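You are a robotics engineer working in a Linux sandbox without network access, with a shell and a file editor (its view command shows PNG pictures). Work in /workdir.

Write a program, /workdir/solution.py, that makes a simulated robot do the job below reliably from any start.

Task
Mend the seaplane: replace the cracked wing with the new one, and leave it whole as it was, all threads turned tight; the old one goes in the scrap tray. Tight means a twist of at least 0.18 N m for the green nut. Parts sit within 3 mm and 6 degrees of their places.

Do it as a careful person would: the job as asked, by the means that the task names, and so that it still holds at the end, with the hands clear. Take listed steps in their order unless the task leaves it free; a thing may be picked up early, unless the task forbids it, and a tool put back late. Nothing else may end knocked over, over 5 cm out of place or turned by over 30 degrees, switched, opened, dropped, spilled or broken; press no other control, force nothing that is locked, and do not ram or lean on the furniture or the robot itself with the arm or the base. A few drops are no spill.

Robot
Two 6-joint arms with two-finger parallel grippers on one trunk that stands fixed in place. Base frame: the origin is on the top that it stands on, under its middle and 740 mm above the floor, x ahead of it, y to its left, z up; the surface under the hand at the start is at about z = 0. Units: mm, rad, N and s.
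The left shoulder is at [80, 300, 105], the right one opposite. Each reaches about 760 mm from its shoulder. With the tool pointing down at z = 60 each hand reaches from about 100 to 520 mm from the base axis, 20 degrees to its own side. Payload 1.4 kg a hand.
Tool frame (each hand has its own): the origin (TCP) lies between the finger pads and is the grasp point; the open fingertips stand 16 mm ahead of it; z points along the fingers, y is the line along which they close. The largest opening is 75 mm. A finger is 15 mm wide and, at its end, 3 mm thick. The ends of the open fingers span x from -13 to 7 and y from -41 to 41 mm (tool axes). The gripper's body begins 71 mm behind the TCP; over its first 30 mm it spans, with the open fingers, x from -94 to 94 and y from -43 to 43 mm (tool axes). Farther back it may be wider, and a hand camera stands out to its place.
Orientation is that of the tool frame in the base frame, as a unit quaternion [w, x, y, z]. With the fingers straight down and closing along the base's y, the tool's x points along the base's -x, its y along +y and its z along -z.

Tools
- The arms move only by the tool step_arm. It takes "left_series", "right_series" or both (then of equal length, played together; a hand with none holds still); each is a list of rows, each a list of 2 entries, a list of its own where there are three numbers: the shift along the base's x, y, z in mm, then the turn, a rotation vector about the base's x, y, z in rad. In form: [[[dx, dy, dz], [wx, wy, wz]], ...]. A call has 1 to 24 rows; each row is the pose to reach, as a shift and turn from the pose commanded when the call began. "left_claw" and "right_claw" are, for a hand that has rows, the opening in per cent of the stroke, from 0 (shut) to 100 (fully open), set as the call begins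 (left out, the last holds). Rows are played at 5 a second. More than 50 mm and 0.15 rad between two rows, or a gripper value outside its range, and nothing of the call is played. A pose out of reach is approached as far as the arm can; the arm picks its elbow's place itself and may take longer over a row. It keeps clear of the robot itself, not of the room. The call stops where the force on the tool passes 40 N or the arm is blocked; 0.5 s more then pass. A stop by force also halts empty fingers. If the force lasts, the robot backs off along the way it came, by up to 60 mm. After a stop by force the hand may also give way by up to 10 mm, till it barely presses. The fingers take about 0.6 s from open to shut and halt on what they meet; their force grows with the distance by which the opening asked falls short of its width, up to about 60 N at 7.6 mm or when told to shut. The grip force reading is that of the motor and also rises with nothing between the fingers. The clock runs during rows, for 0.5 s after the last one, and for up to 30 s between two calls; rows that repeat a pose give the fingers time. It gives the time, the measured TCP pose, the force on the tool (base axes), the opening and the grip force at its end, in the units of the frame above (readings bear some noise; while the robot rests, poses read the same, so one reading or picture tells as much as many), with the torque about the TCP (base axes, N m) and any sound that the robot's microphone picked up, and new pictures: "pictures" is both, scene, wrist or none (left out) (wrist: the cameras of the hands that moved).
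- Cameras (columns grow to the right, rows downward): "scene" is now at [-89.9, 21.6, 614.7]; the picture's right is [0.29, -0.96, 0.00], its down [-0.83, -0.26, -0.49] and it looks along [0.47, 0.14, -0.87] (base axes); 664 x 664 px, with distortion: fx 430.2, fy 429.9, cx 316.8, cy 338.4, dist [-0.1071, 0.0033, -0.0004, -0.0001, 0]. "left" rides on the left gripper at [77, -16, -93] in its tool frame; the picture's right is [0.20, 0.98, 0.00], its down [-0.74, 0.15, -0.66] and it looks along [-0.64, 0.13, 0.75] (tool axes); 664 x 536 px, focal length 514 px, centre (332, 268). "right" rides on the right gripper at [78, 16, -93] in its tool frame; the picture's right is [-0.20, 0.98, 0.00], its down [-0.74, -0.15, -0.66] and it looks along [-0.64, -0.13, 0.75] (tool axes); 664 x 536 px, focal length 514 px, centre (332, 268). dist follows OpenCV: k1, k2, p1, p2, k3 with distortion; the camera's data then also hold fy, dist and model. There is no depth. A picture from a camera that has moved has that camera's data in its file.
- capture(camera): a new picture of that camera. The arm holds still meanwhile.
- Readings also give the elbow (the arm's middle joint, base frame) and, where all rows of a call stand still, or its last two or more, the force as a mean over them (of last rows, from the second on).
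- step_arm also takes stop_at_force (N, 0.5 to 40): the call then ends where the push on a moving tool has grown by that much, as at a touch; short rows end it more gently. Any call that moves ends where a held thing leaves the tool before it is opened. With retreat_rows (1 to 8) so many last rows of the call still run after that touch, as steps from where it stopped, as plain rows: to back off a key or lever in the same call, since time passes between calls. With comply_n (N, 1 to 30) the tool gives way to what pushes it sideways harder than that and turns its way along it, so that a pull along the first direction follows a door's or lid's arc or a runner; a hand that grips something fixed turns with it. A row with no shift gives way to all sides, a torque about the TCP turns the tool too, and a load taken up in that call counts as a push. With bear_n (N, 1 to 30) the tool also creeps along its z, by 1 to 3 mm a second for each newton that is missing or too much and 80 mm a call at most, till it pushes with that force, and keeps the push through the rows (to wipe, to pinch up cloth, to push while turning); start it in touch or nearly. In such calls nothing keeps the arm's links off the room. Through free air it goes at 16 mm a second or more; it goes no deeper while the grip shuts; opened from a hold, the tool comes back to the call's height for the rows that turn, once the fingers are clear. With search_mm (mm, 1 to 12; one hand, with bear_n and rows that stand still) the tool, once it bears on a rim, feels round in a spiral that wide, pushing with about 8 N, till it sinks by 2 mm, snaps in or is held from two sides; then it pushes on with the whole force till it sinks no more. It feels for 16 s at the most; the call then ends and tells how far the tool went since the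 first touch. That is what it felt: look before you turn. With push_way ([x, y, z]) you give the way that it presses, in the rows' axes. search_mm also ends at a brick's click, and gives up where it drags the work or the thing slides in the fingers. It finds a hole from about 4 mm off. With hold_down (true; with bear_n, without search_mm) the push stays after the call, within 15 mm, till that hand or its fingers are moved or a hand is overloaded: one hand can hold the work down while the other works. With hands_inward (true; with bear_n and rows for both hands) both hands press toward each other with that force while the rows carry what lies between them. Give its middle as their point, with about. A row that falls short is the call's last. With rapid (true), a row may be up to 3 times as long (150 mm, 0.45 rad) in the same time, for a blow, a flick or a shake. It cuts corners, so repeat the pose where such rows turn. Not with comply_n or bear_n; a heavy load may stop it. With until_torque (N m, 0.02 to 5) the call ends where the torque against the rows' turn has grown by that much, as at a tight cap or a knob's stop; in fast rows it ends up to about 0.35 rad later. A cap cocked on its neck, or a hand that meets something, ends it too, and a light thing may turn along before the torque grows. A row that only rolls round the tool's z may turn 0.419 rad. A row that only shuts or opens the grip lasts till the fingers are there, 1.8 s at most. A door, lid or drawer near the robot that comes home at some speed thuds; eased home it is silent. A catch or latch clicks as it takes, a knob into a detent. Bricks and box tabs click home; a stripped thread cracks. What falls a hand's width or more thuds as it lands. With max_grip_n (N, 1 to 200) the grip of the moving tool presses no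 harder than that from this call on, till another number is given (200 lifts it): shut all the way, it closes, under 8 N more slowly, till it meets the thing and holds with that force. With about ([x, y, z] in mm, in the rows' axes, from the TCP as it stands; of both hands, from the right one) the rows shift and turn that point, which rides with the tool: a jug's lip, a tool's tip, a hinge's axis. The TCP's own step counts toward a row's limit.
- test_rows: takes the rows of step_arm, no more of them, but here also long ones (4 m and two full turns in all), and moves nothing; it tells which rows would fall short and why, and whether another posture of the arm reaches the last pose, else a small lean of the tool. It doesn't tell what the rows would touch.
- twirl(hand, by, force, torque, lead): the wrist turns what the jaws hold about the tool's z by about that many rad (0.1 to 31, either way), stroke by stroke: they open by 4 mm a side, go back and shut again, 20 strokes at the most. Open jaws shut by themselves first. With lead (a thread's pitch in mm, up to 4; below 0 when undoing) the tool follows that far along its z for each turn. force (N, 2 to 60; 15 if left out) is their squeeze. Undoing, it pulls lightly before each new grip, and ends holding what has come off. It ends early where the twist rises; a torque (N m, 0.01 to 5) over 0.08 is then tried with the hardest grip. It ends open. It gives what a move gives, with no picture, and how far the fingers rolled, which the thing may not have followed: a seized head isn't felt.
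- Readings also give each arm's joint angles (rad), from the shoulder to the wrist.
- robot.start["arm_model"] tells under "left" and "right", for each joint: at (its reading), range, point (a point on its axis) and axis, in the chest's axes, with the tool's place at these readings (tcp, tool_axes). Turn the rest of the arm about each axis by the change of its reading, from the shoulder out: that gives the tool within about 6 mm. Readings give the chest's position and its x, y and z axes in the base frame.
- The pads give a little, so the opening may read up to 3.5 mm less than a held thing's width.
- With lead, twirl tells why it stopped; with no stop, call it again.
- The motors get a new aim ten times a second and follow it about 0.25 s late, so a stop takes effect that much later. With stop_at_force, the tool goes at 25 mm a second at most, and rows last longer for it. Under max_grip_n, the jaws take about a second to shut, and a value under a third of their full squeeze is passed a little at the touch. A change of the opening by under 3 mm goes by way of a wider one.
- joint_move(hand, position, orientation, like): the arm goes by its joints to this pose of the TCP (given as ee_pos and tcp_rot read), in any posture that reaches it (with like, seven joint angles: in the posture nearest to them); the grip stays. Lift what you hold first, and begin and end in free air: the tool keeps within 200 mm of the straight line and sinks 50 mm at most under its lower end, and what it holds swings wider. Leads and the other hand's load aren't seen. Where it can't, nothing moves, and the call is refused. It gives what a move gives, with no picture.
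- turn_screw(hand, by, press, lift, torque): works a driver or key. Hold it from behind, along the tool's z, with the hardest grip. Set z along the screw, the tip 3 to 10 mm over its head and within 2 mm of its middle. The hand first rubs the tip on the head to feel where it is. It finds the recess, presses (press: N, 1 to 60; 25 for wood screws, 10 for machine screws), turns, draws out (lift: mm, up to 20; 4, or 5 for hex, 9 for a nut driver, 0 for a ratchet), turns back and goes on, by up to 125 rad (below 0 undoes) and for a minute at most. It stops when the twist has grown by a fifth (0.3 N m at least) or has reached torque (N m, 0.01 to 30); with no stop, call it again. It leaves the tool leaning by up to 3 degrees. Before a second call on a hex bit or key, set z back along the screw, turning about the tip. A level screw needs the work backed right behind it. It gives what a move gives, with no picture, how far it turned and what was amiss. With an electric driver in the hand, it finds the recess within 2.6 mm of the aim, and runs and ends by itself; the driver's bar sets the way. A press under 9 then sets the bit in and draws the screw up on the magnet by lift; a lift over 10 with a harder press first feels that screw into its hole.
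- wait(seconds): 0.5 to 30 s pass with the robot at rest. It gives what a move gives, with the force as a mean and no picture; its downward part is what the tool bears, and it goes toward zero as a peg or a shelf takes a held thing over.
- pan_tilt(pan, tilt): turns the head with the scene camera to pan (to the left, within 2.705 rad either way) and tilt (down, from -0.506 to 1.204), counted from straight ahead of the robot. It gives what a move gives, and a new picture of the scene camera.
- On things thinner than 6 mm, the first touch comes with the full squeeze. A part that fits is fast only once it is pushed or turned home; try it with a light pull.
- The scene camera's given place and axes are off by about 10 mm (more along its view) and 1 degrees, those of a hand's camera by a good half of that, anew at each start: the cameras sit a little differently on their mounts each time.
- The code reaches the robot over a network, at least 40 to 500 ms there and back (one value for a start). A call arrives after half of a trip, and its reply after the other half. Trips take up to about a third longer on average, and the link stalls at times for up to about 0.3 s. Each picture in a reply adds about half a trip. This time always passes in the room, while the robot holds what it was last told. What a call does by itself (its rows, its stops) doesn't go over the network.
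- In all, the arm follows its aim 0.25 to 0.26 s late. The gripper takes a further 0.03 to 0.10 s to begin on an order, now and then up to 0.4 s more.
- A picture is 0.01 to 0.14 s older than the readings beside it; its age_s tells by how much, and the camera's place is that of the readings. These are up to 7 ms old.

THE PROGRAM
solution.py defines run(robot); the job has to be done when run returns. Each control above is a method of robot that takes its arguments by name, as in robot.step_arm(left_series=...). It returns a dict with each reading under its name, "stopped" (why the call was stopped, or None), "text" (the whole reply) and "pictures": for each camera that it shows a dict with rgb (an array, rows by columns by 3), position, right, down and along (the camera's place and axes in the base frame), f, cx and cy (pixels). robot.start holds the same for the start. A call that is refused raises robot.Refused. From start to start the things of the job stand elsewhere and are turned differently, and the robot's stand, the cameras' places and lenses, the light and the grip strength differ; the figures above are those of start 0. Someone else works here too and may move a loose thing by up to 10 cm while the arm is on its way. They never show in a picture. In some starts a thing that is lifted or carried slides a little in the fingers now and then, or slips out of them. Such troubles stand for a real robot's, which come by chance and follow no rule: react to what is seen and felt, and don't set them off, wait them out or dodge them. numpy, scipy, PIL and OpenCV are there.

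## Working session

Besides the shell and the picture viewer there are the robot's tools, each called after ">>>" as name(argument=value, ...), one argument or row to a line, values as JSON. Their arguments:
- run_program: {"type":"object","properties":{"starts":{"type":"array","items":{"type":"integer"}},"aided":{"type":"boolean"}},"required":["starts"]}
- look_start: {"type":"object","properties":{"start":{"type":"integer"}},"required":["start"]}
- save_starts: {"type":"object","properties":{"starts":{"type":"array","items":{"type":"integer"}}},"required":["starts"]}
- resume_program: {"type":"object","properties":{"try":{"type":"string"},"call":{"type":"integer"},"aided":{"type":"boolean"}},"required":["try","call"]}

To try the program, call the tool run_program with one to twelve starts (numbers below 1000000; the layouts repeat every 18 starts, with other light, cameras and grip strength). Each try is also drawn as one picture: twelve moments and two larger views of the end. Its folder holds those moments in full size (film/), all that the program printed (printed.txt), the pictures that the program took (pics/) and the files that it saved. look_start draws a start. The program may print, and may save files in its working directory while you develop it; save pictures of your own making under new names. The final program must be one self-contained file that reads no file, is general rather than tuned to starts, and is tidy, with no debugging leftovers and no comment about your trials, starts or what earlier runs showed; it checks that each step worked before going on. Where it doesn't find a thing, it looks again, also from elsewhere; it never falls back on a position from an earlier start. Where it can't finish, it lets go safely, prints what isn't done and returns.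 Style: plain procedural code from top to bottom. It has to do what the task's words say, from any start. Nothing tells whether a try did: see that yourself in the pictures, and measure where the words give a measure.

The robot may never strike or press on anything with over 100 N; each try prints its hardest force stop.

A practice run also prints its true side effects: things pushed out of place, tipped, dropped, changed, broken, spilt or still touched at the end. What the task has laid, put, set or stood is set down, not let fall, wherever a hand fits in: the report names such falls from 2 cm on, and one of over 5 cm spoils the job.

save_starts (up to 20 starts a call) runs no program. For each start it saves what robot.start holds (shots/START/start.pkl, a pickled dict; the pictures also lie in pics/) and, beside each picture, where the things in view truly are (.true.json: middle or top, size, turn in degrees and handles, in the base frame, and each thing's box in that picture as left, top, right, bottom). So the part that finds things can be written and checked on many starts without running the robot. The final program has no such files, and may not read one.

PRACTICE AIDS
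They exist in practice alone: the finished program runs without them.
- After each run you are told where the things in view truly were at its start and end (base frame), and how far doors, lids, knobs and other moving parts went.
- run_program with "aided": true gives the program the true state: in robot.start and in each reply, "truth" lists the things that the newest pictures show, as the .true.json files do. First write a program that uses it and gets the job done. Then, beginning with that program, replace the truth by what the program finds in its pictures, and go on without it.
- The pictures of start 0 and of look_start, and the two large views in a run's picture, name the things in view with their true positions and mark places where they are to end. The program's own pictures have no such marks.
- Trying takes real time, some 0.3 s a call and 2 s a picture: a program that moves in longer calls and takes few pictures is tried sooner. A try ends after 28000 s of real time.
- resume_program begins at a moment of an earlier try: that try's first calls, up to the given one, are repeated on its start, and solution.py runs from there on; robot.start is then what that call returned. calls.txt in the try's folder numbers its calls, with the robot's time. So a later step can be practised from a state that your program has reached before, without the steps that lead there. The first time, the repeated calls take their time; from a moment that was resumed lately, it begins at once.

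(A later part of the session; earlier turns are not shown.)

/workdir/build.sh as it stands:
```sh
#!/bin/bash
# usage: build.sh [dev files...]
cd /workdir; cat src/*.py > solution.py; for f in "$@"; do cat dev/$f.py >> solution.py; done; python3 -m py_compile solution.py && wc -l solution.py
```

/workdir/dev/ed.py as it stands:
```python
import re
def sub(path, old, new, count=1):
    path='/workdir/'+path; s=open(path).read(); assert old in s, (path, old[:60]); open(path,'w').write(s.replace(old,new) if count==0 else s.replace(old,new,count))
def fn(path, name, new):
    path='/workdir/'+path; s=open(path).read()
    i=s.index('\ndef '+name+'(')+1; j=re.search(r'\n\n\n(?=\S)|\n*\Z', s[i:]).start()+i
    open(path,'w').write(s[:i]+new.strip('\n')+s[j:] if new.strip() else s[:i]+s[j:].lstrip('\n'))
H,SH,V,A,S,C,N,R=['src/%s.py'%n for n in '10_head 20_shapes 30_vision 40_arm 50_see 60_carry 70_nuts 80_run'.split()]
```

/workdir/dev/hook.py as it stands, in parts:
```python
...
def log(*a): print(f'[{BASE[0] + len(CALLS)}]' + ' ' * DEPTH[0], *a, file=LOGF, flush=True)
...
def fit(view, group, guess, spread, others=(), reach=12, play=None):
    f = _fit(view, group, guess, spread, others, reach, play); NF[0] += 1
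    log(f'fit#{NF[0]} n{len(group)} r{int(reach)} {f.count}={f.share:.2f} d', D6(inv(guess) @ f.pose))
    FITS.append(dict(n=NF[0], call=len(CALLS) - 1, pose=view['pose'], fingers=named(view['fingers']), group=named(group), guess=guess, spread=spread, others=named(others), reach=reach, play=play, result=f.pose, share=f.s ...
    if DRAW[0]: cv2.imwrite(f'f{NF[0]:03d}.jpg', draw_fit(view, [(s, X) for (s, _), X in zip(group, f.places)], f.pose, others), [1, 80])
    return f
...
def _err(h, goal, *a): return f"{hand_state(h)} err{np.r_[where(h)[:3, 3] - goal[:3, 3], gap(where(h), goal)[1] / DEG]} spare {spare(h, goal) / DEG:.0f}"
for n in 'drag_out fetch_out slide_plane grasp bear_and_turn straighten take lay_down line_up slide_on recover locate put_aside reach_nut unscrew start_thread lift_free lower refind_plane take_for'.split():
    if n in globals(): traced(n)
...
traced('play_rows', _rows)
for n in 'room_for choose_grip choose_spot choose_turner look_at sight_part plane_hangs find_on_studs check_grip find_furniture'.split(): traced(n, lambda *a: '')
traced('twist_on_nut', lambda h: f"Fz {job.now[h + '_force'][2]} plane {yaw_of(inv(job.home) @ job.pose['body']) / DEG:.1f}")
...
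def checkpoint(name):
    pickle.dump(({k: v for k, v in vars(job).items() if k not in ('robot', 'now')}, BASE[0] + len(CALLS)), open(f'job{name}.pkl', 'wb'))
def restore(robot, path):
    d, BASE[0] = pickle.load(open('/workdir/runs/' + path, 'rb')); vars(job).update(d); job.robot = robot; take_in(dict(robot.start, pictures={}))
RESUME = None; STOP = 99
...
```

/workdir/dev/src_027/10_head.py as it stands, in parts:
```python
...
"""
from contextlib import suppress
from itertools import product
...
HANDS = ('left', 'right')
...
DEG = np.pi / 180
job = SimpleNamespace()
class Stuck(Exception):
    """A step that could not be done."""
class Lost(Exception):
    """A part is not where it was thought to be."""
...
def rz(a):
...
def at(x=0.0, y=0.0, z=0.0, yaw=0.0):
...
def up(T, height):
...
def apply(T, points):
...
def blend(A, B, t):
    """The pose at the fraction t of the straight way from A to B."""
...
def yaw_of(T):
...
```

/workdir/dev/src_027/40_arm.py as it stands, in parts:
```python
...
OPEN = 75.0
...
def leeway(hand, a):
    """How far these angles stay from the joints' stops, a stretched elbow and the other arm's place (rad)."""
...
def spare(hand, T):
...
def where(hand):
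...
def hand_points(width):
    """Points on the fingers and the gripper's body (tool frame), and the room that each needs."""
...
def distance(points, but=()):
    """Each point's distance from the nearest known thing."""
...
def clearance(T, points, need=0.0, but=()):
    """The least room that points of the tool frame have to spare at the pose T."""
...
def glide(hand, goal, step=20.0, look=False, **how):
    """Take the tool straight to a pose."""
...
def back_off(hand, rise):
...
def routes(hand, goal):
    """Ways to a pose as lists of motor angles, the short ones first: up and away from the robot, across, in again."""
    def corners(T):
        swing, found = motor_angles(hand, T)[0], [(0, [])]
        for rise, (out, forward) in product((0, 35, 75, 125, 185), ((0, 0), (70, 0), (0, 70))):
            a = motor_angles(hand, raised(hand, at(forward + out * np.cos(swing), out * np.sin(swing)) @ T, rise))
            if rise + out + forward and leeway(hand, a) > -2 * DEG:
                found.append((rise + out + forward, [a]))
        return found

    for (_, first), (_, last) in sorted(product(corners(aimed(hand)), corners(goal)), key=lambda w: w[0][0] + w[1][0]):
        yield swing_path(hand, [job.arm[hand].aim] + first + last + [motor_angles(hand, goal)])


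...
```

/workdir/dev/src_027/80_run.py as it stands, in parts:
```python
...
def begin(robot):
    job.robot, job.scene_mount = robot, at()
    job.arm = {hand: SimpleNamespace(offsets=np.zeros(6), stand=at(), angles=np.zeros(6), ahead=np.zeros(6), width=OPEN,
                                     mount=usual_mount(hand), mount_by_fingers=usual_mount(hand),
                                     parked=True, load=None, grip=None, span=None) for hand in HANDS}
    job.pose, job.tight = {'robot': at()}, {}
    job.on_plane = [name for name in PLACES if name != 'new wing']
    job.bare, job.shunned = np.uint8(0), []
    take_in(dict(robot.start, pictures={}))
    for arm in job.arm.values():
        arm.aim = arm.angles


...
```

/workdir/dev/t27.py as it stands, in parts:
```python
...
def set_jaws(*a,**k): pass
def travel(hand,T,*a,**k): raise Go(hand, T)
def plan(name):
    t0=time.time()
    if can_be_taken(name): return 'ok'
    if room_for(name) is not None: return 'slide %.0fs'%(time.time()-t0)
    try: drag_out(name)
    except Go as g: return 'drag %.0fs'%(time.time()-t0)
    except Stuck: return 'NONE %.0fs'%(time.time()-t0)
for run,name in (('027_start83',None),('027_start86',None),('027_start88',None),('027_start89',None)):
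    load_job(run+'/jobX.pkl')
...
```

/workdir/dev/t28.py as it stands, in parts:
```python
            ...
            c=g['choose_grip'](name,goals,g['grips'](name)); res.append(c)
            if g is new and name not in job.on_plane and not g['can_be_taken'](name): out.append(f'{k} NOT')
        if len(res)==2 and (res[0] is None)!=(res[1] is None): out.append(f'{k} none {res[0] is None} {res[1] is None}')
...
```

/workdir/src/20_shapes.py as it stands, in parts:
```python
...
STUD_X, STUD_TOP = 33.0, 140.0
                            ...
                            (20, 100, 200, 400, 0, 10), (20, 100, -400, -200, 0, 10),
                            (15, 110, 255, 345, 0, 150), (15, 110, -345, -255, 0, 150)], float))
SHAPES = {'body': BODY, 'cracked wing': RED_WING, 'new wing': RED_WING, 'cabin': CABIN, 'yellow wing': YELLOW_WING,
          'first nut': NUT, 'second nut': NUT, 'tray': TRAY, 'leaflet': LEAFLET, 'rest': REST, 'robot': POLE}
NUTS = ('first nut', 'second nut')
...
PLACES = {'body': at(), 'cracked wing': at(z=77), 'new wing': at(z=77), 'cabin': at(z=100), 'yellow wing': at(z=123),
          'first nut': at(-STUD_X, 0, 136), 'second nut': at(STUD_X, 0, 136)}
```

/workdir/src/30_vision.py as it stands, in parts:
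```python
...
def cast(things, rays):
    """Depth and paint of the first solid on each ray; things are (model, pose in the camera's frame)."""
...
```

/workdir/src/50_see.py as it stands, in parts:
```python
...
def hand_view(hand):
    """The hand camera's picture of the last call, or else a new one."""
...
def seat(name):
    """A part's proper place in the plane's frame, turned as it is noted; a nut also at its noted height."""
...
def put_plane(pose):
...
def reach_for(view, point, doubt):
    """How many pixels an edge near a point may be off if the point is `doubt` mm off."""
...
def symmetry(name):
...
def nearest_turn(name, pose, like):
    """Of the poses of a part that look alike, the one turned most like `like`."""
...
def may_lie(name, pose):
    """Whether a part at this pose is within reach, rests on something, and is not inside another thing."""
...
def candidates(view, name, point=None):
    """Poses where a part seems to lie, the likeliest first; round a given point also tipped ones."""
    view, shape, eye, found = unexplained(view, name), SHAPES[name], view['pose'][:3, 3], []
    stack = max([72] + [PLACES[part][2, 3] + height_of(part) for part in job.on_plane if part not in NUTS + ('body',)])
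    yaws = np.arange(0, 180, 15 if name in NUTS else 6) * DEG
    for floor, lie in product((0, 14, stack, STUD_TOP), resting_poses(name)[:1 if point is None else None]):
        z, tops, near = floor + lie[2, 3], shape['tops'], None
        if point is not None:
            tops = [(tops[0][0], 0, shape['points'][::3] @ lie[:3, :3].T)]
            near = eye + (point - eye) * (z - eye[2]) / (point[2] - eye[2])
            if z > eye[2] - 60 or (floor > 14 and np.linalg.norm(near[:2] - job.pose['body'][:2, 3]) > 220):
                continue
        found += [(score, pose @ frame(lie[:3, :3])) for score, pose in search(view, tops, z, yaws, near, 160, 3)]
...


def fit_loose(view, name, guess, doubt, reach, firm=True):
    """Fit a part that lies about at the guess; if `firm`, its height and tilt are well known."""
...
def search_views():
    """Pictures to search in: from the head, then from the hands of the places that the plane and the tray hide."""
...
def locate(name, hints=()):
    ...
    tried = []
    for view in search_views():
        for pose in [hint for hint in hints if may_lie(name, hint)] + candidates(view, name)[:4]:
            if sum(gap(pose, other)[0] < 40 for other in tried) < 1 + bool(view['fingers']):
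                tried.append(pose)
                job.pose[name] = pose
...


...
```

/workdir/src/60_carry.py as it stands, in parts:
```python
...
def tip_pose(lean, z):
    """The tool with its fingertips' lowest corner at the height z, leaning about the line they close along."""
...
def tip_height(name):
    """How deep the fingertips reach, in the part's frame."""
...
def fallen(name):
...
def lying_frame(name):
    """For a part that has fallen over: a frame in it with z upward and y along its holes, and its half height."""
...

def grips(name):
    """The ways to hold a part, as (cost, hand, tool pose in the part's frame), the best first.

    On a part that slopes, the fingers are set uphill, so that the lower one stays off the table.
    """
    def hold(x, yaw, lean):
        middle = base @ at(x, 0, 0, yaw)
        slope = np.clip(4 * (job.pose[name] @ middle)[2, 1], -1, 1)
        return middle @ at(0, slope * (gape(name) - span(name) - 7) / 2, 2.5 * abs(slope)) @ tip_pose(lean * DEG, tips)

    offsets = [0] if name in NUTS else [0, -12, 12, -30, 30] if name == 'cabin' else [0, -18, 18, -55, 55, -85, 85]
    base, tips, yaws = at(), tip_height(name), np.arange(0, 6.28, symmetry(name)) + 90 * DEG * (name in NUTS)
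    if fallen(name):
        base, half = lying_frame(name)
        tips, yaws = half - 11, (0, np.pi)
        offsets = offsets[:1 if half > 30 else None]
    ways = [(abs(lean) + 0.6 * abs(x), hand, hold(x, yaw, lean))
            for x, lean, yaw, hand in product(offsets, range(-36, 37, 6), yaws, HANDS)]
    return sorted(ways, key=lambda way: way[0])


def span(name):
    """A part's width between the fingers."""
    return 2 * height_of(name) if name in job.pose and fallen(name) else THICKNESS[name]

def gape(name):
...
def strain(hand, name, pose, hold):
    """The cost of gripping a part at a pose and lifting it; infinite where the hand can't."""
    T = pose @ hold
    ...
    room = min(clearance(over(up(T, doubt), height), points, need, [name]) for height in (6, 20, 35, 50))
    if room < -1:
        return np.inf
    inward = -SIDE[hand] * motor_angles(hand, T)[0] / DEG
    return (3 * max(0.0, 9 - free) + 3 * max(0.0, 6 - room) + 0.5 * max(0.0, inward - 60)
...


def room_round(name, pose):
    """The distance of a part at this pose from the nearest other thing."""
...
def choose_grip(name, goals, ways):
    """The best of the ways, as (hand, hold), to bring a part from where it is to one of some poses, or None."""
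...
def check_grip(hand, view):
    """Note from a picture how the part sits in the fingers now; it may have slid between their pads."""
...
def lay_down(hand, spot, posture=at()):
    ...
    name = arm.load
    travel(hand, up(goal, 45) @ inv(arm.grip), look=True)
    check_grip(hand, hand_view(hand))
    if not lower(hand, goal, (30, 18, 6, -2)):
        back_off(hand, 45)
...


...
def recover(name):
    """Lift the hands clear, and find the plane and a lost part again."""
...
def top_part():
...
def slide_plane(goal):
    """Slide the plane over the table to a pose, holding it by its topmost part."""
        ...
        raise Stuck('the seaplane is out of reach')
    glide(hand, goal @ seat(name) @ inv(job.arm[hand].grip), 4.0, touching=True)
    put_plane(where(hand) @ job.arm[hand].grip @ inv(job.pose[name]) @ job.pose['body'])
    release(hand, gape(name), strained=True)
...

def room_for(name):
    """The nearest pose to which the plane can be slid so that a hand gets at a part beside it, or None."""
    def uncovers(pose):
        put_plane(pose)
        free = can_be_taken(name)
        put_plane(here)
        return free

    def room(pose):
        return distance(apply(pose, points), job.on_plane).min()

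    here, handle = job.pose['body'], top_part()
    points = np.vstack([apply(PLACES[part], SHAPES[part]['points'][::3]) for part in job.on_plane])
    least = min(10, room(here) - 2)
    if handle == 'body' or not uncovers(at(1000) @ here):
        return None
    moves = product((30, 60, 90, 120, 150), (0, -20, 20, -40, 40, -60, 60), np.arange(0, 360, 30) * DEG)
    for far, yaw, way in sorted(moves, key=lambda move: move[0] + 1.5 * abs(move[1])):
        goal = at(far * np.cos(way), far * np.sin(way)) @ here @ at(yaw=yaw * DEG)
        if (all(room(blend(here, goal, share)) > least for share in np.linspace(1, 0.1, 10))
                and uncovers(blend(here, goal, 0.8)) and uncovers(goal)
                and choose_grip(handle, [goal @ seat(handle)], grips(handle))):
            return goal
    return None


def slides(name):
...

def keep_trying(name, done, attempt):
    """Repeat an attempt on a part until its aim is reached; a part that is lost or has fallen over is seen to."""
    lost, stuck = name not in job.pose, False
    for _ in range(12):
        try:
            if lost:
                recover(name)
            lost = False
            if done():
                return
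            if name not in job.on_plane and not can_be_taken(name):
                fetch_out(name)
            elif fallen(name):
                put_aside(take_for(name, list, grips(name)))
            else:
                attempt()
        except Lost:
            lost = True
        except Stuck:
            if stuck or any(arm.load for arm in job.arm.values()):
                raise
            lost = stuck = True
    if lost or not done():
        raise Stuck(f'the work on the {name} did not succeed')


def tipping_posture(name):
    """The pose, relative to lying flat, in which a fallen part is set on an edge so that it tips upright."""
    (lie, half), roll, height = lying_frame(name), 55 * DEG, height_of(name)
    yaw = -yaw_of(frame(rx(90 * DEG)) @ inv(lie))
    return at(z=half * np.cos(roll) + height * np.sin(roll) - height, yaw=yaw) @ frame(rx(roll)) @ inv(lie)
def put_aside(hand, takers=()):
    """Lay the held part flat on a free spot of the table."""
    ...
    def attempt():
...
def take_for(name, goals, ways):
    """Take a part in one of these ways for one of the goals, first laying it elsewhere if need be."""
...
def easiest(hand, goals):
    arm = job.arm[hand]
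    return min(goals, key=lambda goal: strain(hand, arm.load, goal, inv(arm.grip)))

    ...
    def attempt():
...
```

```bash
cd /workdir && cat > /tmp/e3.py <<'EOF'
exec(open('/workdir/dev/ed.py').read())
fn(C,'slides',''); 
fn(C,'drag_out','''
def nudge(name):
    """Push a part toward the open with the shut fingertips; tells whether a hand found room for that."""
    pose, far = job.pose[name], 30 + 0.6 * SHAPES[name]['boxes'][0, 1]
    ways = [rz(yaw_of(pose) + k * 15 * DEG)[:, 0] for k in range(24)]
    rooms = np.minimum([[room_round(name, at(*way * by) @ pose) for by in np.linspace(0, far, 6)] for way in ways], 40)
    for k in np.argsort(-rooms.sum(1)):
        if rooms[k].min() < min(rooms[k, 0], 10) - 3:
            continue
        eye = pose[:3, 3] - 200 * ways[k]
        behind = eye + (cast([(SHAPES[name], at(*-eye) @ pose)], ways[k][None])[0][0] - 13) * ways[k]
        for lean, yaw, hand in product((0, 12, -12, 24, 36), range(0, 360, 30), HANDS):
            T = at(*behind, yaw * DEG) @ tip_pose(lean * DEG, -2)
            end = at(*ways[k] * (far + 13)) @ T
            stations = [(up(T, 20), ()), (up(T, 45), ()), (T, ()), (blend(T, end, 0.5), [name]), (end, [name]),
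                        (up(end, 35), [name])]
            if all(spare(hand, X) > 4 * DEG and clearance(X, *hand_points(0), but) > 0 for X, but in stations):
                set_jaws(hand, 0)
                travel(hand, up(T, 45))
                if not glide(hand, T, 6.0):
                    glide(hand, end, 4.0)
                back_off(hand, 35)
                return True
    return False
''')
fn(C,'fetch_out','''
def fetch_out(name, rather_push):
    """Free a part that no hand can grip: slide the plane away from it for a while, or push the part."""
    stood, aside = job.pose['body'], room_for(name)
    if (aside is None or rather_push) and nudge(name):
        raise Lost(name)
    if aside is None:
        raise Stuck(f'the {name} is out of reach')
    slide_plane(aside)
    put_aside(take_for(name, list, grips(name)))
    slide_plane(stood)
''')
fn(C,'room_for','''
def room_for(name):
    """The nearest pose to which the plane can be slid so that a hand gets at a part beside it, or None."""
    def uncovers(pose):
        put_plane(pose)
        free = can_be_taken(name, plain)
        put_plane(here)
        return free

    def room(pose):
        return distance(apply(pose, points), job.on_plane).min()

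    here, handle, plain = job.pose['body'], top_part(), [way for way in grips(name) if way[0] < 40]
    points = np.vstack([apply(PLACES[part], SHAPES[part]['points'][::3]) for part in job.on_plane])
    least, rides = min(10, room(here) - 2), apply(job.pose[name], SHAPES[name]['points'])[:, 2].min() > 40
    if handle == 'body' or rides or not uncovers(at(1000) @ here):
        return None
    moves = product((35, 60, 90, 120, 150), (0, -20, 20, -40, 40, -60, 60), np.arange(0, 360, 30) * DEG)
    for far, yaw, way in sorted(moves, key=lambda move: move[0] + 1.5 * abs(move[1])):
        goal = at(far * np.cos(way), far * np.sin(way)) @ here @ at(yaw=yaw * DEG)
        if (all(room(blend(here, goal, share)) > least for share in np.linspace(1, 0.1, 10))
                and uncovers(blend(here, goal, 0.7)) and uncovers(goal)
                and choose_grip(handle, [goal @ seat(handle)], grips(handle))):
            return goal
    return None
''')
fn(C,'can_be_taken','''
def can_be_taken(name, ways):
    """Whether a hand gets at a loose part in one of these ways, and nothing stands over it."""
    rooms = [room_round(name, up(job.pose[name], height)) for height in range(0, 50, 7)]
    return min(rooms) > min(rooms[0], 0) - 3 and choose_grip(name, [], ways) is not None
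''')
fn(C,'keep_trying','''
def keep_trying(name, done, attempt):
    """Repeat an attempt on a part until its aim is reached; a part that is lost or has fallen over is seen to."""
    lost, stuck, setbacks, fetches = name not in job.pose, False, 0, 0
    for _ in range(14):
        try:
            for hand in HANDS:
                if stuck and job.arm[hand].load:
                    put_aside(hand)
            if lost or stuck:
                recover(name)
            lost = stuck = False
            if done():
                return
            if name not in job.on_plane and not can_be_taken(name, grips(name)):
                fetches += 1
                fetch_out(name, rather_push=fetches % 2 == 0)
            elif fallen(name):
                put_aside(take_for(name, list, grips(name)))
            else:
                attempt()
        except Lost:
            lost, stuck = True, False
        except Stuck:
            stuck, setbacks = True, setbacks + 1
            if setbacks == 3:
                raise
    if lost or stuck or not done():
        raise Stuck(f'the work on the {name} did not succeed')
''')
sub(C,'''    glide(hand, goal @ seat(name) @ inv(job.arm[hand].grip), 4.0, touching=True)
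''','''    T = goal @ seat(name) @ inv(job.arm[hand].grip)
    glide(hand, T, 4.0, touching=True)
    glide(hand, at(*np.clip((T - where(hand))[:2, 3], -16, 16)) @ T, 4.0, touching=True)
''')
fn(C,'grips','''
def grips(name):
    """The ways to hold a part, as (cost, hand, tool pose in the part's frame), the best first.

    Beside other things the fingers may be set off the middle, or less deep. On a part that slopes they
    are set uphill, so that the lower one stays off the table.
    """
    def hold(x, yaw, lean, aside, shallow):
        middle = base @ at(x, 0, 0, yaw)
        slope = np.clip(4 * (job.pose[name] @ middle)[2, 1], -1, 1)
        y = np.clip(slope + aside, -1, 1) * (gape(name) - span(name) - 6) / 2
        return middle @ at(0, y, 2.5 * abs(slope)) @ tip_pose(lean * DEG, tips + shallow)

    offsets = [0] if name in NUTS else [0, -12, 12, -30, 30] if name == 'cabin' else [0, -18, 18, -55, 55, -85, 85]
    base, tips, yaws = at(), tip_height(name), np.arange(0, 6.28, symmetry(name)) + 90 * DEG * (name in NUTS)
    asides, shallows = ([0], [0]) if name in job.on_plane else ([0, -1, 1], [0, 7, 13.5] if name == 'cabin' else [0])
    if fallen(name):
        base, half = lying_frame(name)
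        tips, yaws, shallows = half - 11, (0, np.pi), [0]
        offsets = offsets[:1 if half > 30 else None]
    ways = [(abs(lean) + 0.6 * abs(x) + 30 * abs(aside) + 3 * shallow, hand, hold(x, yaw, lean, aside, shallow))
            for x, yaw, lean, aside, shallow, hand in product(offsets, yaws, range(-36, 37, 6), asides, shallows, HANDS)]
    return sorted(ways, key=lambda way: way[0])
''')
sub(C,'''    if room < -1:
        return np.inf
''','''    if min(room, clearance(up(T, doubt) @ at(y=inv(hold)[1, 3]), *hand_points(span(name)), [name])) < -1:
        return np.inf
''')
sub(C,'''    return min(goals, key=lambda goal: strain(hand, arm.load, goal, inv(arm.grip)))''',
'''    return min(goals, key=lambda goal: (strain(hand, arm.load, goal, inv(arm.grip)), -spare(hand, goal @ inv(arm.grip))))''')
sub(C,'''    travel(hand, up(goal, 45) @ inv(arm.grip), look=True)
    check_grip(hand, hand_view(hand))
''','''    if not get_to(hand, up(goal, 45) @ inv(arm.grip), None):
        return False
    check_grip(hand, hand_view(hand))
''')
fn(S,'get_to','''
def get_to(hand, goal, width=OPEN):
    """Bring a hand to a pose and take a picture, if there is such a pose and the hand can get there."""
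    try:
        if goal is not None:
            travel(hand, goal, width, look=True)
    except Stuck:
        return False
    return goal is not None
''')
sub(A,"((0, 0), (70, 0), (0, 70))):","((0, 0), (70, 0), (0, 70), (-90, 0))):")
sub(A,'''            if rise + out + forward and leeway(hand, a) > -2 * DEG:
                found.append((rise + out + forward, [a]))''','''            if (rise or out or forward) and leeway(hand, a) > -2 * DEG:
                found.append((rise + abs(out) + forward, [a]))''')
sub(A,'up and away from the robot, across, in again.','up and aside, across, and down again.')
sub(SH,"(15, 110, 255, 345, 0, 150), (15, 110, -345, -255, 0, 150)], float))","""(15, 112, 240, 360, 0, 150), (15, 112, -360, -240, 0, 150),
                            (-10, 100, 250, 350, 150, 420), (-10, 100, -350, -250, 150, 420)], float))""")
sub(S,"product((0, 14, stack, STUD_TOP),","product(sorted({0, 14, 72, stack, STUD_TOP}),")
fn(S,'sight_part','''
def best_around(view, name, near):
    """Of a part's fits in all ways of lying round a first one, that which also agrees best with the last pictures."""
    def worth(found, firm):
        fits = [found] + [fit_loose(earlier, name, found.pose, 3, 12) for earlier in job.glimpses if found.share > 0.4]
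        return sum(f.count * f.share for f in fits) * (1 + 0.1 * firm)

    best, most = near, worth(near, True)
    guesses = [job.pose[name]] + candidates(view, name, job.pose[name][:3, 3])[:16]
    for guess, yaw, firm in product(guesses, (0, -20, 20) if name in NUTS else (0,), (True, False)):
        found = fit_loose(view, name, guess @ at(yaw=yaw * DEG), 10, 22, firm)
        value = worth(found, firm) if may_lie(name, found.pose) else 0
        if value > most:
            best, most = found, value
    job.glimpses.append(view)
    return best


def sight_part(view, name, doubt=4):
    """Fit a loose part near its noted pose, or failing that anyhow around; note its pose if it shows well.

    A part that was seen before and is now behind other things keeps its pose.
    """
    noted, enough = job.pose[name], 8
    found = fit_loose(view, name, noted, doubt, reach_for(view, noted[:3, 3], doubt))
    if found.hidden and doubt < 20:
        return True
    if found.share < 0.65 or doubt > 20:
        found, enough = best_around(view, name, found), 20
    if found.share < 0.5 or found.count < enough:
        return False
    job.pose[name] = nearest_turn(name, found.pose, noted)
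    return True
''')
sub(S,'''    for view in search_views():
        for pose''','''    for view in search_views():
        job.glimpses.append(view)
        for pose''')
sub(R,"job.bare, job.shunned = np.uint8(0), []","job.bare, job.shunned, job.glimpses = np.uint8(0), [], deque(maxlen=3)")
sub(H,"from contextlib","from collections import deque\nfrom contextlib")
sub('dev/hook.py',"if k not in ('robot', 'now')}","if k not in ('robot', 'now', 'glimpses')}")
sub('dev/hook.py',"'drag_out fetch_out","'nudge fetch_out")
sub('dev/hook.py',"vars(job).update(d); job.robot","vars(job).update(d); job.glimpses = deque(maxlen=3); job.robot")
sub('dev/hook.py',"    log(f'fit#","    if len(group) == 1 and reach == 12: return f\n    log(f'fit#")
EOF
python3 /tmp/e3.py && ./build.sh hook drop && sed -i 's/can_be_taken(name)/can_be_taken(name,grips(name))/; s/drag_out(name)/return "NONE" if not nudge(name) else "?"/; s/drag %/push %/' dev/t27.py && sed -i "s/g\['can_be_taken'\](name)/g['can_be_taken'](name,g['grips'](name))/" dev/t28.py && sed -i "s/('027_start89',None))/('027_start89',None),('028_start88',0),('028_start89',0),('028_start96',0),('028_start86',0))/" dev/t27.py && (timeout 500 python3 dev/t28.py &  timeout 560 python3 dev/t27.py 2; wait)
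```

```text
2298 solution.py
027_start83 {'first nut': 'ok', 'second nut': 'ok', 'cracked wing': 'ok', 'yellow wing': 'ok'}
027_start86 {'cracked wing': 'ok', 'first nut': 'ok', 'second nut': 'ok', 'yellow wing': 'push 2s'}
027_start88 {'cracked wing': 'ok', 'yellow wing': 'ok', 'first nut': 'ok', 'second nut': 'ok', 'cabin': 'ok'}
027_start89 {'cracked wing': 'ok', 'second nut': 'slide 2s'}
028_start88 {'cracked wing': 'ok', 'yellow wing': 'ok', 'first nut': 'ok', 'second nut': 'ok', 'cabin': 'ok'}
028_start89 {'cracked wing': 'ok', 'first nut': 'ok', 'second nut': 'ok', 'yellow wing': 'ok'}
028_start96 {'cracked wing': 'ok', 'yellow wing': 'ok', 'first nut': 'ok', 'second nut': 'ok', 'cabin': 'ok'}
028_start86 {'second nut': 'ok', 'cracked wing': 'ok', 'first nut': 'ok'}
first nut 10 9 / 22 ['slide 4s(36,116)', 'slide 1s(-29,-91)', 'slide 1s(-35,134)', 'slide 3s(11,137)', 'slide 1s(92,90)', 'slide 1s(-26,-92)', 'slide 2s(-153,-54)', 'slide 3s(-138,-37)', 'slide 2s(-86,29F)', 'slide 5s(-125,26)', 'slide 1s(-88,25F)', 'slide 3s(11,131F)', 'slide 1s(18,-91)'] 29
start58 ['7 diff [0.02 0.  ]', '8 diff [30.  0.]', '9 diff [0.01 0.  ]', '10 diff [0.01 0.  ]', '11 diff [0.01 0.  ]']
start59 ['7 diff [1.56 0.1 ]', '8 diff [0. 0.]', '9 diff [0.01 0.  ]', '10 diff [0. 0.]', '11 diff [1.74 0.1 ]']
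start61 ['7 diff [0. 0.]', '8 diff [0. 0.]', '9 diff [0.01 0.  ]', '10 diff [3.29 2.12]', '11 diff [0. 0.]']
start62 ['7 diff [0.01 0.  ]', '8 diff [0. 0.]', '9 diff [0.01 0.  ]', '10 diff [0. 0.]', '11 diff [0.01 0.  ]']
start66 ['7 diff [0. 0.]', '8 diff [0. 0.]']
start69 ['7 diff [0. 0.]', '8 diff [0. 0.]', '9 diff [0.01 0.  ]', '10 diff [0.01 0.  ]', '11 diff [0. 0.]']
start70 ['7 diff [0. 0.]', '8 diff [0. 0.]', '9 diff [0.01 0.  ]', '10 diff [0. 0.]', '11 diff [0. 0.]']
start71 ['7 diff [0. 0.]', '8 diff [0. 0.]', '9 diff [0. 0.]', '10 diff [0.01 0.  ]', '11 diff [0. 0.]']
start72 ['7 diff [0. 0.]', '8 diff [0.01 0.  ]', '9 diff [0.01 0.  ]', '10 diff [0. 0.]', '11 diff [0. 0.]']
start73 ['7 diff [0.01 0.  ]', '8 diff [0. 0.]', '9 diff [0. 0.]', '10 diff [0. 0.]', '11 diff [0. 0.]']
start74 ['7 diff [0. 0.]', '8 diff [12.  0.]', '9 diff [0. 0.]', '10 diff [0.02 0.  ]', '11 diff [0.01 0.  ]']
start75 ['7 diff [0. 0.]', '8 diff [0. 0.]', '9 diff [0. 0.]', '10 diff [0.   3.14]', '11 diff [0.01 0.  ]']
second nut 11 4 / 22 ['slide 3s(15,174)', 'slide 3s(86,49)', 'slide 2s(84,-1F)', 'slide 1s(56,147)', 'slide 1s(114,-77F)', 'slide 1s(-43,-91)', 'slide 1s(34,-92)', 'slide 8s(90,44)', 'slide 1s(97,79F)', 'slide 5s(89,44)', 'slide 9s(-90,-11)', 'slide 1s(-141,-23F)', 'slide 2s(-124,96F)', 'slide 8s(89,49)', 'slide 1s(-39,116)', 'slide 2s(-88,83)', 'slide 2s(103,37F)', 'slide 7s(89,39)'] 58
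cabin 8 15 / 22 ['slide 1s(150,46)', 'push 2s(116,180)', 'push 0s(-106,212F)', 'push 0s(-3,190)', 'push 0s(355,14F)', 'slide 1s(140,-40)', 'slide 1s(120,14)'] 10
cabin 5 14 / 22 ['NONE(171,32)', 'slide 1s(124,52F)', 'slide 1s(121,18)', 'push 0s(-34,196)', 'push 0s(323,61)', 'slide 1s(128,27F)', 'slide 1s(129,45)', 'slide 1s(-120,49)'] 9
yellow wing 9 13 / 22 ['slide 2s(39,148)', 'slide 3s(17,128)', 'slide 2s(156,-8)', 'slide 2s(-29,156)', 'slide 1s(-67,-98)', 'slide 1s(-65,121)', 'NONE(25,126)', 'slide 2s(123,69)', 'slide 2s(-117,81)'] 22
new wing 7 17 / 22 ['NONE(-100,123)', 'NONE(-18,-101)', 'NONE(4,-110)', 'NONE(-42,129)', 'push 1s(-62,123)'] 8
```

```bash
cd /workdir && cat > /tmp/e4.py <<'EOF'
exec(open('/workdir/dev/ed.py').read())
fn(C,'fetch_out','''
def fetch_out(name, rather_push):
    """Free a part that lies hemmed in: push it, or slide the plane away from it for a while."""
    stood, aside = job.pose['body'], room_for(name)
    if (aside is None or rather_push) and nudge(name):
        raise Lost(name)
    if aside is not None:
        slide_plane(aside)
    put_aside(take_for(name, list, grips(name)))
    if aside is not None:
        slide_plane(stood)
''')
EOF
python3 /tmp/e4.py && ./build.sh hook drop
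```

```text
2298 solution.py
```

>>> run_program(
  starts=[83,86,88,89,93,94,96,98,99,60],
  aided=true,
)

```text
start 83: the program ran to its end; ended at 33 s after 9 calls; force stops 0; side effects: none; picture: runs/029_start83/film.png
truly, at the start (base frame, mm): seaplane body middle [197.0, 64.0, 70.0], turned -93.0 degrees; new wing middle [376.0, 278.0, 19.0], turned -7.0 degrees; cabin block middle [164.0, 66.0, 100.0], turned -93.0 degrees; yellow wing middle [164.0, 66.0, 123.0], turned -93.0 degrees; green nut middle [166.0, 99.0, 136.0], turned -93.0 degrees; green nut middle [162.0, 33.0, 136.0], turned -93.0 degrees; cracked wing middle [164.0, 66.0, 77.0], turned -93.0 degrees; scrap top [355.0, -170.0, 4.0], turned -90.0 degrees; wing rest middle [376.0, 278.0, 7.0], turned -97.0 degrees; scrap tray middle [355.0, -170.0, 14.0], turned -90.0 degrees; seaplane leaflet middle [637.0, 100.0, 133.0], turned -92.0 degrees
truly, at the end (base frame, mm): seaplane body middle [197.0, 64.0, 70.0], turned -93.0 degrees; new wing middle [376.0, 278.0, 19.0], turned -7.0 degrees; cabin block middle [164.0, 66.0, 100.0], turned -93.0 degrees; yellow wing middle [164.0, 66.0, 123.0], turned -93.0 degrees; green nut middle [166.0, 99.0, 136.0], turned -93.0 degrees; green nut middle [162.0, 33.0, 136.0], turned -93.0 degrees; cracked wing middle [164.0, 66.0, 77.0], turned -93.0 degrees; scrap top [355.0, -170.0, 4.0], turned -90.0 degrees; wing rest middle [376.0, 278.0, 7.0], turned -97.0 degrees; scrap tray middle [355.0, -170.0, 14.0], turned -90.0 degrees
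EXC <run_path>.Stuck: the hands could not get a good look at the seaplane

start 86: the program ran to its end; ended at 1418 s after 523 calls; force stops 0; side effects: none; picture: runs/029_start86/film.png
truly, at the start (base frame, mm): seaplane body middle [295.0, 88.0, 70.0], turned -55.0 degrees; new wing middle [300.0, 299.0, 19.0], turned -9.0 degrees; cabin block middle [267.0, 69.0, 100.0], turned -55.0 degrees; yellow wing middle [267.0, 69.0, 123.0], turned -55.0 degrees; green nut middle [248.0, 96.0, 136.0], turned -55.0 degrees; green nut middle [286.0, 42.0, 136.0], turned -55.0 degrees; cracked wing middle [267.0, 69.0, 77.0], turned -55.0 degrees; scrap top [355.0, -170.0, 4.0], turned -90.0 degrees; wing rest middle [300.0, 299.0, 7.0], turned -99.0 degrees; scrap tray middle [355.0, -170.0, 14.0], turned -90.0 degrees; seaplane leaflet middle [651.0, 123.0, 133.0], turned -89.0 degrees
truly, at the end (base frame, mm): seaplane body middle [281.0, 85.0, 70.0], turned -33.0 degrees; new wing middle [300.0, 299.0, 19.0], turned -9.0 degrees; cabin block middle [179.0, 253.0, 18.0], turned 167.0 degrees; green nut middle [488.0, 227.0, 8.0], turned 31.0 degrees; cracked wing middle [356.0, -171.0, 9.0], turned -180.0 degrees; scrap top [355.0, -170.0, 4.0], turned -90.0 degrees; wing rest middle [300.0, 299.0, 7.0], turned -99.0 degrees; scrap tray middle [355.0, -170.0, 14.0], turned -90.0 degrees
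EXC <run_path>.Stuck: the cabin was not found

start 88: the program ran to its end; ended at 1448 s after 721 calls; force stops 0; side effects: none; picture: runs/029_start88/film.png
truly, at the start (base frame, mm): seaplane body middle [339.0, 93.0, 70.0], turned -129.0 degrees; new wing middle [285.0, 331.0, 19.0], turned -20.0 degrees; cabin block middle [313.0, 114.0, 100.0], turned -129.0 degrees; yellow wing middle [313.0, 114.0, 123.0], turned -129.0 degrees; green nut middle [333.0, 140.0, 136.0], turned -129.0 degrees; green nut middle [292.0, 88.0, 136.0], turned -129.0 degrees; cracked wing middle [313.0, 114.0, 77.0], turned -129.0 degrees; scrap top [305.0, -120.0, 4.0], turned -90.0 degrees; wing rest middle [285.0, 331.0, 7.0], turned -110.0 degrees; scrap tray middle [305.0, -120.0, 14.0], turned -90.0 degrees; seaplane leaflet middle [602.0, 63.0, 133.0], turned -89.0 degrees
truly, at the end (base frame, mm): seaplane body middle [336.0, 89.0, 70.0], turned -141.0 degrees; new wing middle [315.0, 114.0, 77.0], turned 38.0 degrees; cabin block middle [315.0, 115.0, 100.0], turned -142.0 degrees; yellow wing middle [314.0, 115.0, 123.0], turned -140.0 degrees; green nut middle [341.0, 135.0, 136.0], turned -64.0 degrees; green nut middle [289.0, 94.0, 136.0], turned -53.0 degrees; cracked wing middle [311.0, -117.0, 9.0], turned -179.0 degrees; scrap top [305.0, -122.0, 4.0], turned -89.0 degrees; wing rest middle [285.0, 331.0, 7.0], turned -110.0 degrees; scrap tray middle [305.0, -122.0, 14.0], turned -89.0 degrees

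start 89: the program ran to its end; ended at 1631 s after 741 calls; force stops 0; side effects: none; picture: runs/029_start89/film.png
truly, at the start (base frame, mm): seaplane body middle [242.0, 20.0, 70.0], turned -126.0 degrees; new wing middle [325.0, 260.0, 19.0], turned 18.0 degrees; cabin block middle [215.0, 39.0, 100.0], turned -126.0 degrees; yellow wing middle [215.0, 39.0, 123.0], turned -126.0 degrees; green nut middle [235.0, 66.0, 136.0], turned -126.0 degrees; green nut middle [196.0, 13.0, 136.0], turned -126.0 degrees; cracked wing middle [215.0, 39.0, 77.0], turned -126.0 degrees; scrap top [355.0, -220.0, 4.0], turned -90.0 degrees; wing rest middle [325.0, 260.0, 7.0], turned -72.0 degrees; scrap tray middle [355.0, -220.0, 14.0], turned -90.0 degrees; seaplane leaflet middle [646.0, -28.0, 133.0], turned -92.0 degrees
truly, at the end (base frame, mm): seaplane body middle [237.0, 22.0, 70.0], turned -133.0 degrees; new wing middle [213.0, 44.0, 77.0], turned -133.0 degrees; cabin block middle [213.0, 44.0, 100.0], turned -133.0 degrees; yellow wing middle [212.0, 45.0, 123.0], turned -132.0 degrees; green nut middle [235.0, 69.0, 136.0], turned -48.0 degrees; green nut middle [190.0, 20.0, 136.0], turned 72.0 degrees; cracked wing middle [352.0, -220.0, 9.0], turned -180.0 degrees; scrap top [355.0, -218.0, 4.0], turned -90.0 degrees; wing rest middle [325.0, 259.0, 7.0], turned -72.0 degrees; scrap tray middle [355.0, -218.0, 14.0], turned -90.0 degrees

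start 93: the program ran to its end; ended at 1914 s after 874 calls; force stops 0; side effects: none; picture: runs/029_start93/film.png
truly, at the start (base frame, mm): seaplane body middle [321.0, 38.0, 70.0], turned -79.0 degrees; new wing middle [380.0, 294.0, 19.0], turned 0.0 degrees; cabin block middle [289.0, 31.0, 100.0], turned -79.0 degrees; yellow wing middle [289.0, 31.0, 123.0], turned -79.0 degrees; green nut middle [282.0, 64.0, 136.0], turned -79.0 degrees; green nut middle [295.0, -1.0, 136.0], turned -79.0 degrees; cracked wing middle [289.0, 31.0, 77.0], turned -79.0 degrees; scrap top [355.0, -170.0, 4.0], turned -90.0 degrees; wing rest middle [380.0, 294.0, 7.0], turned -90.0 degrees; scrap tray middle [355.0, -170.0, 14.0], turned -90.0 degrees; seaplane leaflet middle [654.0, -31.0, 133.0], turned -88.0 degrees
truly, at the end (base frame, mm): seaplane body middle [325.0, 42.0, 70.0], turned -80.0 degrees; new wing middle [292.0, 37.0, 77.0], turned -80.0 degrees; cabin block middle [292.0, 36.0, 100.0], turned -80.0 degrees; yellow wing middle [292.0, 36.0, 123.0], turned -79.0 degrees; green nut middle [286.0, 69.0, 136.0], turned -123.0 degrees; green nut middle [298.0, 4.0, 136.0], turned -115.0 degrees; cracked wing middle [363.0, -170.0, 9.0], turned -180.0 degrees; scrap top [355.0, -170.0, 4.0], turned -90.0 degrees; wing rest middle [380.0, 294.0, 7.0], turned -90.0 degrees; scrap tray middle [355.0, -170.0, 14.0], turned -90.0 degrees

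start 94: the program ran to its end; ended at 242 s after 56 calls; force stops 0; side effects: none; picture: runs/029_start94/film.png
truly, at the start (base frame, mm): seaplane body middle [233.0, -64.0, 70.0], turned -126.0 degrees; new wing middle [189.0, 152.0, 19.0], turned 7.0 degrees; cabin block middle [206.0, -45.0, 100.0], turned -126.0 degrees; yellow wing middle [206.0, -45.0, 123.0], turned -126.0 degrees; green nut middle [226.0, -18.0, 136.0], turned -126.0 degrees; green nut middle [187.0, -71.0, 136.0], turned -126.0 degrees; cracked wing middle [206.0, -45.0, 77.0], turned -126.0 degrees; scrap top [305.0, -320.0, 4.0], turned -90.0 degrees; scrap tray middle [305.0, -320.0, 14.0], turned -90.0 degrees; wing rest middle [189.0, 152.0, 7.0], turned -83.0 degrees; seaplane leaflet middle [606.0, -68.0, 133.0], turned -89.0 degrees
truly, at the end (base frame, mm): seaplane body middle [233.0, -64.0, 70.0], turned -126.0 degrees; new wing middle [189.0, 152.0, 19.0], turned 7.0 degrees; cabin block middle [206.0, -45.0, 100.0], turned -126.0 degrees; yellow wing middle [206.0, -45.0, 123.0], turned -126.0 degrees; green nut middle [226.0, -18.0, 136.0], turned -126.0 degrees; green nut middle [187.0, -71.0, 136.0], turned -126.0 degrees; cracked wing middle [206.0, -45.0, 77.0], turned -126.0 degrees; scrap top [305.0, -320.0, 4.0], turned -90.0 degrees; scrap tray middle [305.0, -320.0, 14.0], turned -90.0 degrees; wing rest middle [189.0, 152.0, 7.0], turned -83.0 degrees
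EXC <run_path>.Stuck: the hands could not get a good look at the seaplane

start 96: the program ran to its end; ended at 1854 s after 845 calls; force stops 0; side effects: none; picture: runs/029_start96/film.png
truly, at the start (base frame, mm): seaplane body middle [251.0, 22.0, 70.0], turned -93.0 degrees; new wing middle [248.0, 197.0, 19.0], turned -21.0 degrees; cabin block middle [217.0, 24.0, 100.0], turned -93.0 degrees; yellow wing middle [217.0, 24.0, 123.0], turned -93.0 degrees; green nut middle [219.0, 57.0, 136.0], turned -93.0 degrees; green nut middle [215.0, -9.0, 136.0], turned -93.0 degrees; cracked wing middle [217.0, 24.0, 77.0], turned -93.0 degrees; scrap top [355.0, -270.0, 4.0], turned -90.0 degrees; scrap tray middle [355.0, -270.0, 14.0], turned -90.0 degrees; wing rest middle [248.0, 197.0, 7.0], turned -111.0 degrees; seaplane leaflet middle [642.0, -26.0, 133.0], turned -89.0 degrees
truly, at the end (base frame, mm): seaplane body middle [246.0, 16.0, 70.0], turned -103.0 degrees; new wing middle [213.0, 24.0, 77.0], turned 77.0 degrees; cabin block middle [213.0, 24.0, 100.0], turned -104.0 degrees; yellow wing middle [213.0, 24.0, 123.0], turned -102.0 degrees; green nut middle [221.0, 56.0, 136.0], turned 108.0 degrees; green nut middle [206.0, -8.0, 136.0], turned -21.0 degrees; cracked wing middle [360.0, -268.0, 9.0], turned 180.0 degrees; scrap top [355.0, -270.0, 4.0], turned -90.0 degrees; scrap tray middle [355.0, -270.0, 14.0], turned -90.0 degrees; wing rest middle [247.0, 196.0, 7.0], turned -110.0 degrees

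start 98: the program ran to its end; ended at 1859 s after 864 calls; force stops 0; side effects: none; picture: runs/029_start98/film.png
truly, at the start (base frame, mm): seaplane body middle [279.0, -62.0, 70.0], turned -116.0 degrees; new wing middle [223.0, 144.0, 19.0], turned 6.0 degrees; cabin block middle [249.0, -47.0, 100.0], turned -116.0 degrees; yellow wing middle [249.0, -47.0, 123.0], turned -116.0 degrees; green nut middle [264.0, -18.0, 136.0], turned -116.0 degrees; green nut middle [234.0, -77.0, 136.0], turned -116.0 degrees; cracked wing middle [249.0, -47.0, 77.0], turned -116.0 degrees; scrap top [355.0, -270.0, 4.0], turned -90.0 degrees; scrap tray middle [355.0, -270.0, 14.0], turned -90.0 degrees; wing rest middle [223.0, 144.0, 7.0], turned -84.0 degrees; seaplane leaflet middle [615.0, 67.0, 133.0], turned -82.0 degrees
truly, at the end (base frame, mm): seaplane body middle [275.0, -54.0, 70.0], turned -117.0 degrees; new wing middle [245.0, -39.0, 77.0], turned -118.0 degrees; cabin block middle [245.0, -39.0, 100.0], turned -118.0 degrees; yellow wing middle [245.0, -39.0, 123.0], turned -117.0 degrees; green nut middle [260.0, -9.0, 136.0], turned -86.0 degrees; green nut middle [230.0, -68.0, 136.0], turned 2.0 degrees; cracked wing middle [365.0, -269.0, 9.0], turned -179.0 degrees; scrap top [356.0, -276.0, 4.0], turned -90.0 degrees; scrap tray middle [356.0, -276.0, 14.0], turned -90.0 degrees; wing rest middle [223.0, 144.0, 7.0], turned -84.0 degrees

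start 99: the program ran to its end; ended at 1378 s after 522 calls; force stops 0; side effects: none; picture: runs/029_start99/film.png
truly, at the start (base frame, mm): seaplane body middle [285.0, 0.0, 70.0], turned -76.0 degrees; new wing middle [325.0, 165.0, 19.0], turned 8.0 degrees; cabin block middle [253.0, -8.0, 100.0], turned -76.0 degrees; yellow wing middle [253.0, -8.0, 123.0], turned -76.0 degrees; green nut middle [245.0, 24.0, 136.0], turned -76.0 degrees; green nut middle [261.0, -40.0, 136.0], turned -76.0 degrees; cracked wing middle [253.0, -8.0, 77.0], turned -76.0 degrees; scrap top [355.0, -270.0, 4.0], turned -90.0 degrees; scrap tray middle [355.0, -270.0, 14.0], turned -90.0 degrees; wing rest middle [325.0, 165.0, 7.0], turned -82.0 degrees; seaplane leaflet middle [637.0, -55.0, 133.0], turned -90.0 degrees
truly, at the end (base frame, mm): seaplane body middle [282.0, -7.0, 70.0], turned -58.0 degrees; new wing middle [325.0, 165.0, 19.0], turned 8.0 degrees; cabin block middle [170.0, -194.0, 18.0], turned 8.0 degrees; yellow wing middle [288.0, 317.0, 5.0], turned 0.0 degrees; green nut middle [266.0, 235.0, 8.0], turned -30.0 degrees; green nut middle [447.0, -143.0, 8.0], turned -90.0 degrees; cracked wing middle [364.0, -275.0, 9.0], turned 4.0 degrees; scrap top [356.0, -279.0, 4.0], turned -86.0 degrees; scrap tray middle [356.0, -279.0, 14.0], turned -86.0 degrees; wing rest middle [325.0, 165.0, 7.0], turned -82.0 degrees
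EXC <run_path>.Stuck: the cabin was not found

start 60: the program ran to its end; ended at 1800 s after 802 calls; force stops 0; side effects: none; picture: runs/029_start60/film.png
truly, at the start (base frame, mm): seaplane body middle [251.0, 22.0, 70.0], turned -93.0 degrees; new wing middle [248.0, 197.0, 19.0], turned -21.0 degrees; cabin block middle [217.0, 24.0, 100.0], turned -93.0 degrees; yellow wing middle [217.0, 24.0, 123.0], turned -93.0 degrees; green nut middle [219.0, 57.0, 136.0], turned -93.0 degrees; green nut middle [215.0, -9.0, 136.0], turned -93.0 degrees; cracked wing middle [217.0, 24.0, 77.0], turned -93.0 degrees; scrap top [355.0, -270.0, 4.0], turned -90.0 degrees; scrap tray middle [355.0, -270.0, 14.0], turned -90.0 degrees; wing rest middle [248.0, 197.0, 7.0], turned -111.0 degrees; seaplane leaflet middle [642.0, -26.0, 133.0], turned -89.0 degrees
truly, at the end (base frame, mm): seaplane body middle [254.0, 19.0, 70.0], turned -99.0 degrees; new wing middle [221.0, 25.0, 77.0], turned -100.0 degrees; cabin block middle [220.0, 25.0, 100.0], turned -100.0 degrees; yellow wing middle [221.0, 25.0, 123.0], turned -98.0 degrees; green nut middle [226.0, 57.0, 136.0], turned -7.0 degrees; green nut middle [215.0, -8.0, 136.0], turned 53.0 degrees; cracked wing middle [364.0, -267.0, 9.0], turned -179.0 degrees; scrap top [355.0, -270.0, 4.0], turned -90.0 degrees; scrap tray middle [355.0, -270.0, 14.0], turned -90.0 degrees; wing rest middle [248.0, 203.0, 7.0], turned -115.0 degrees
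```

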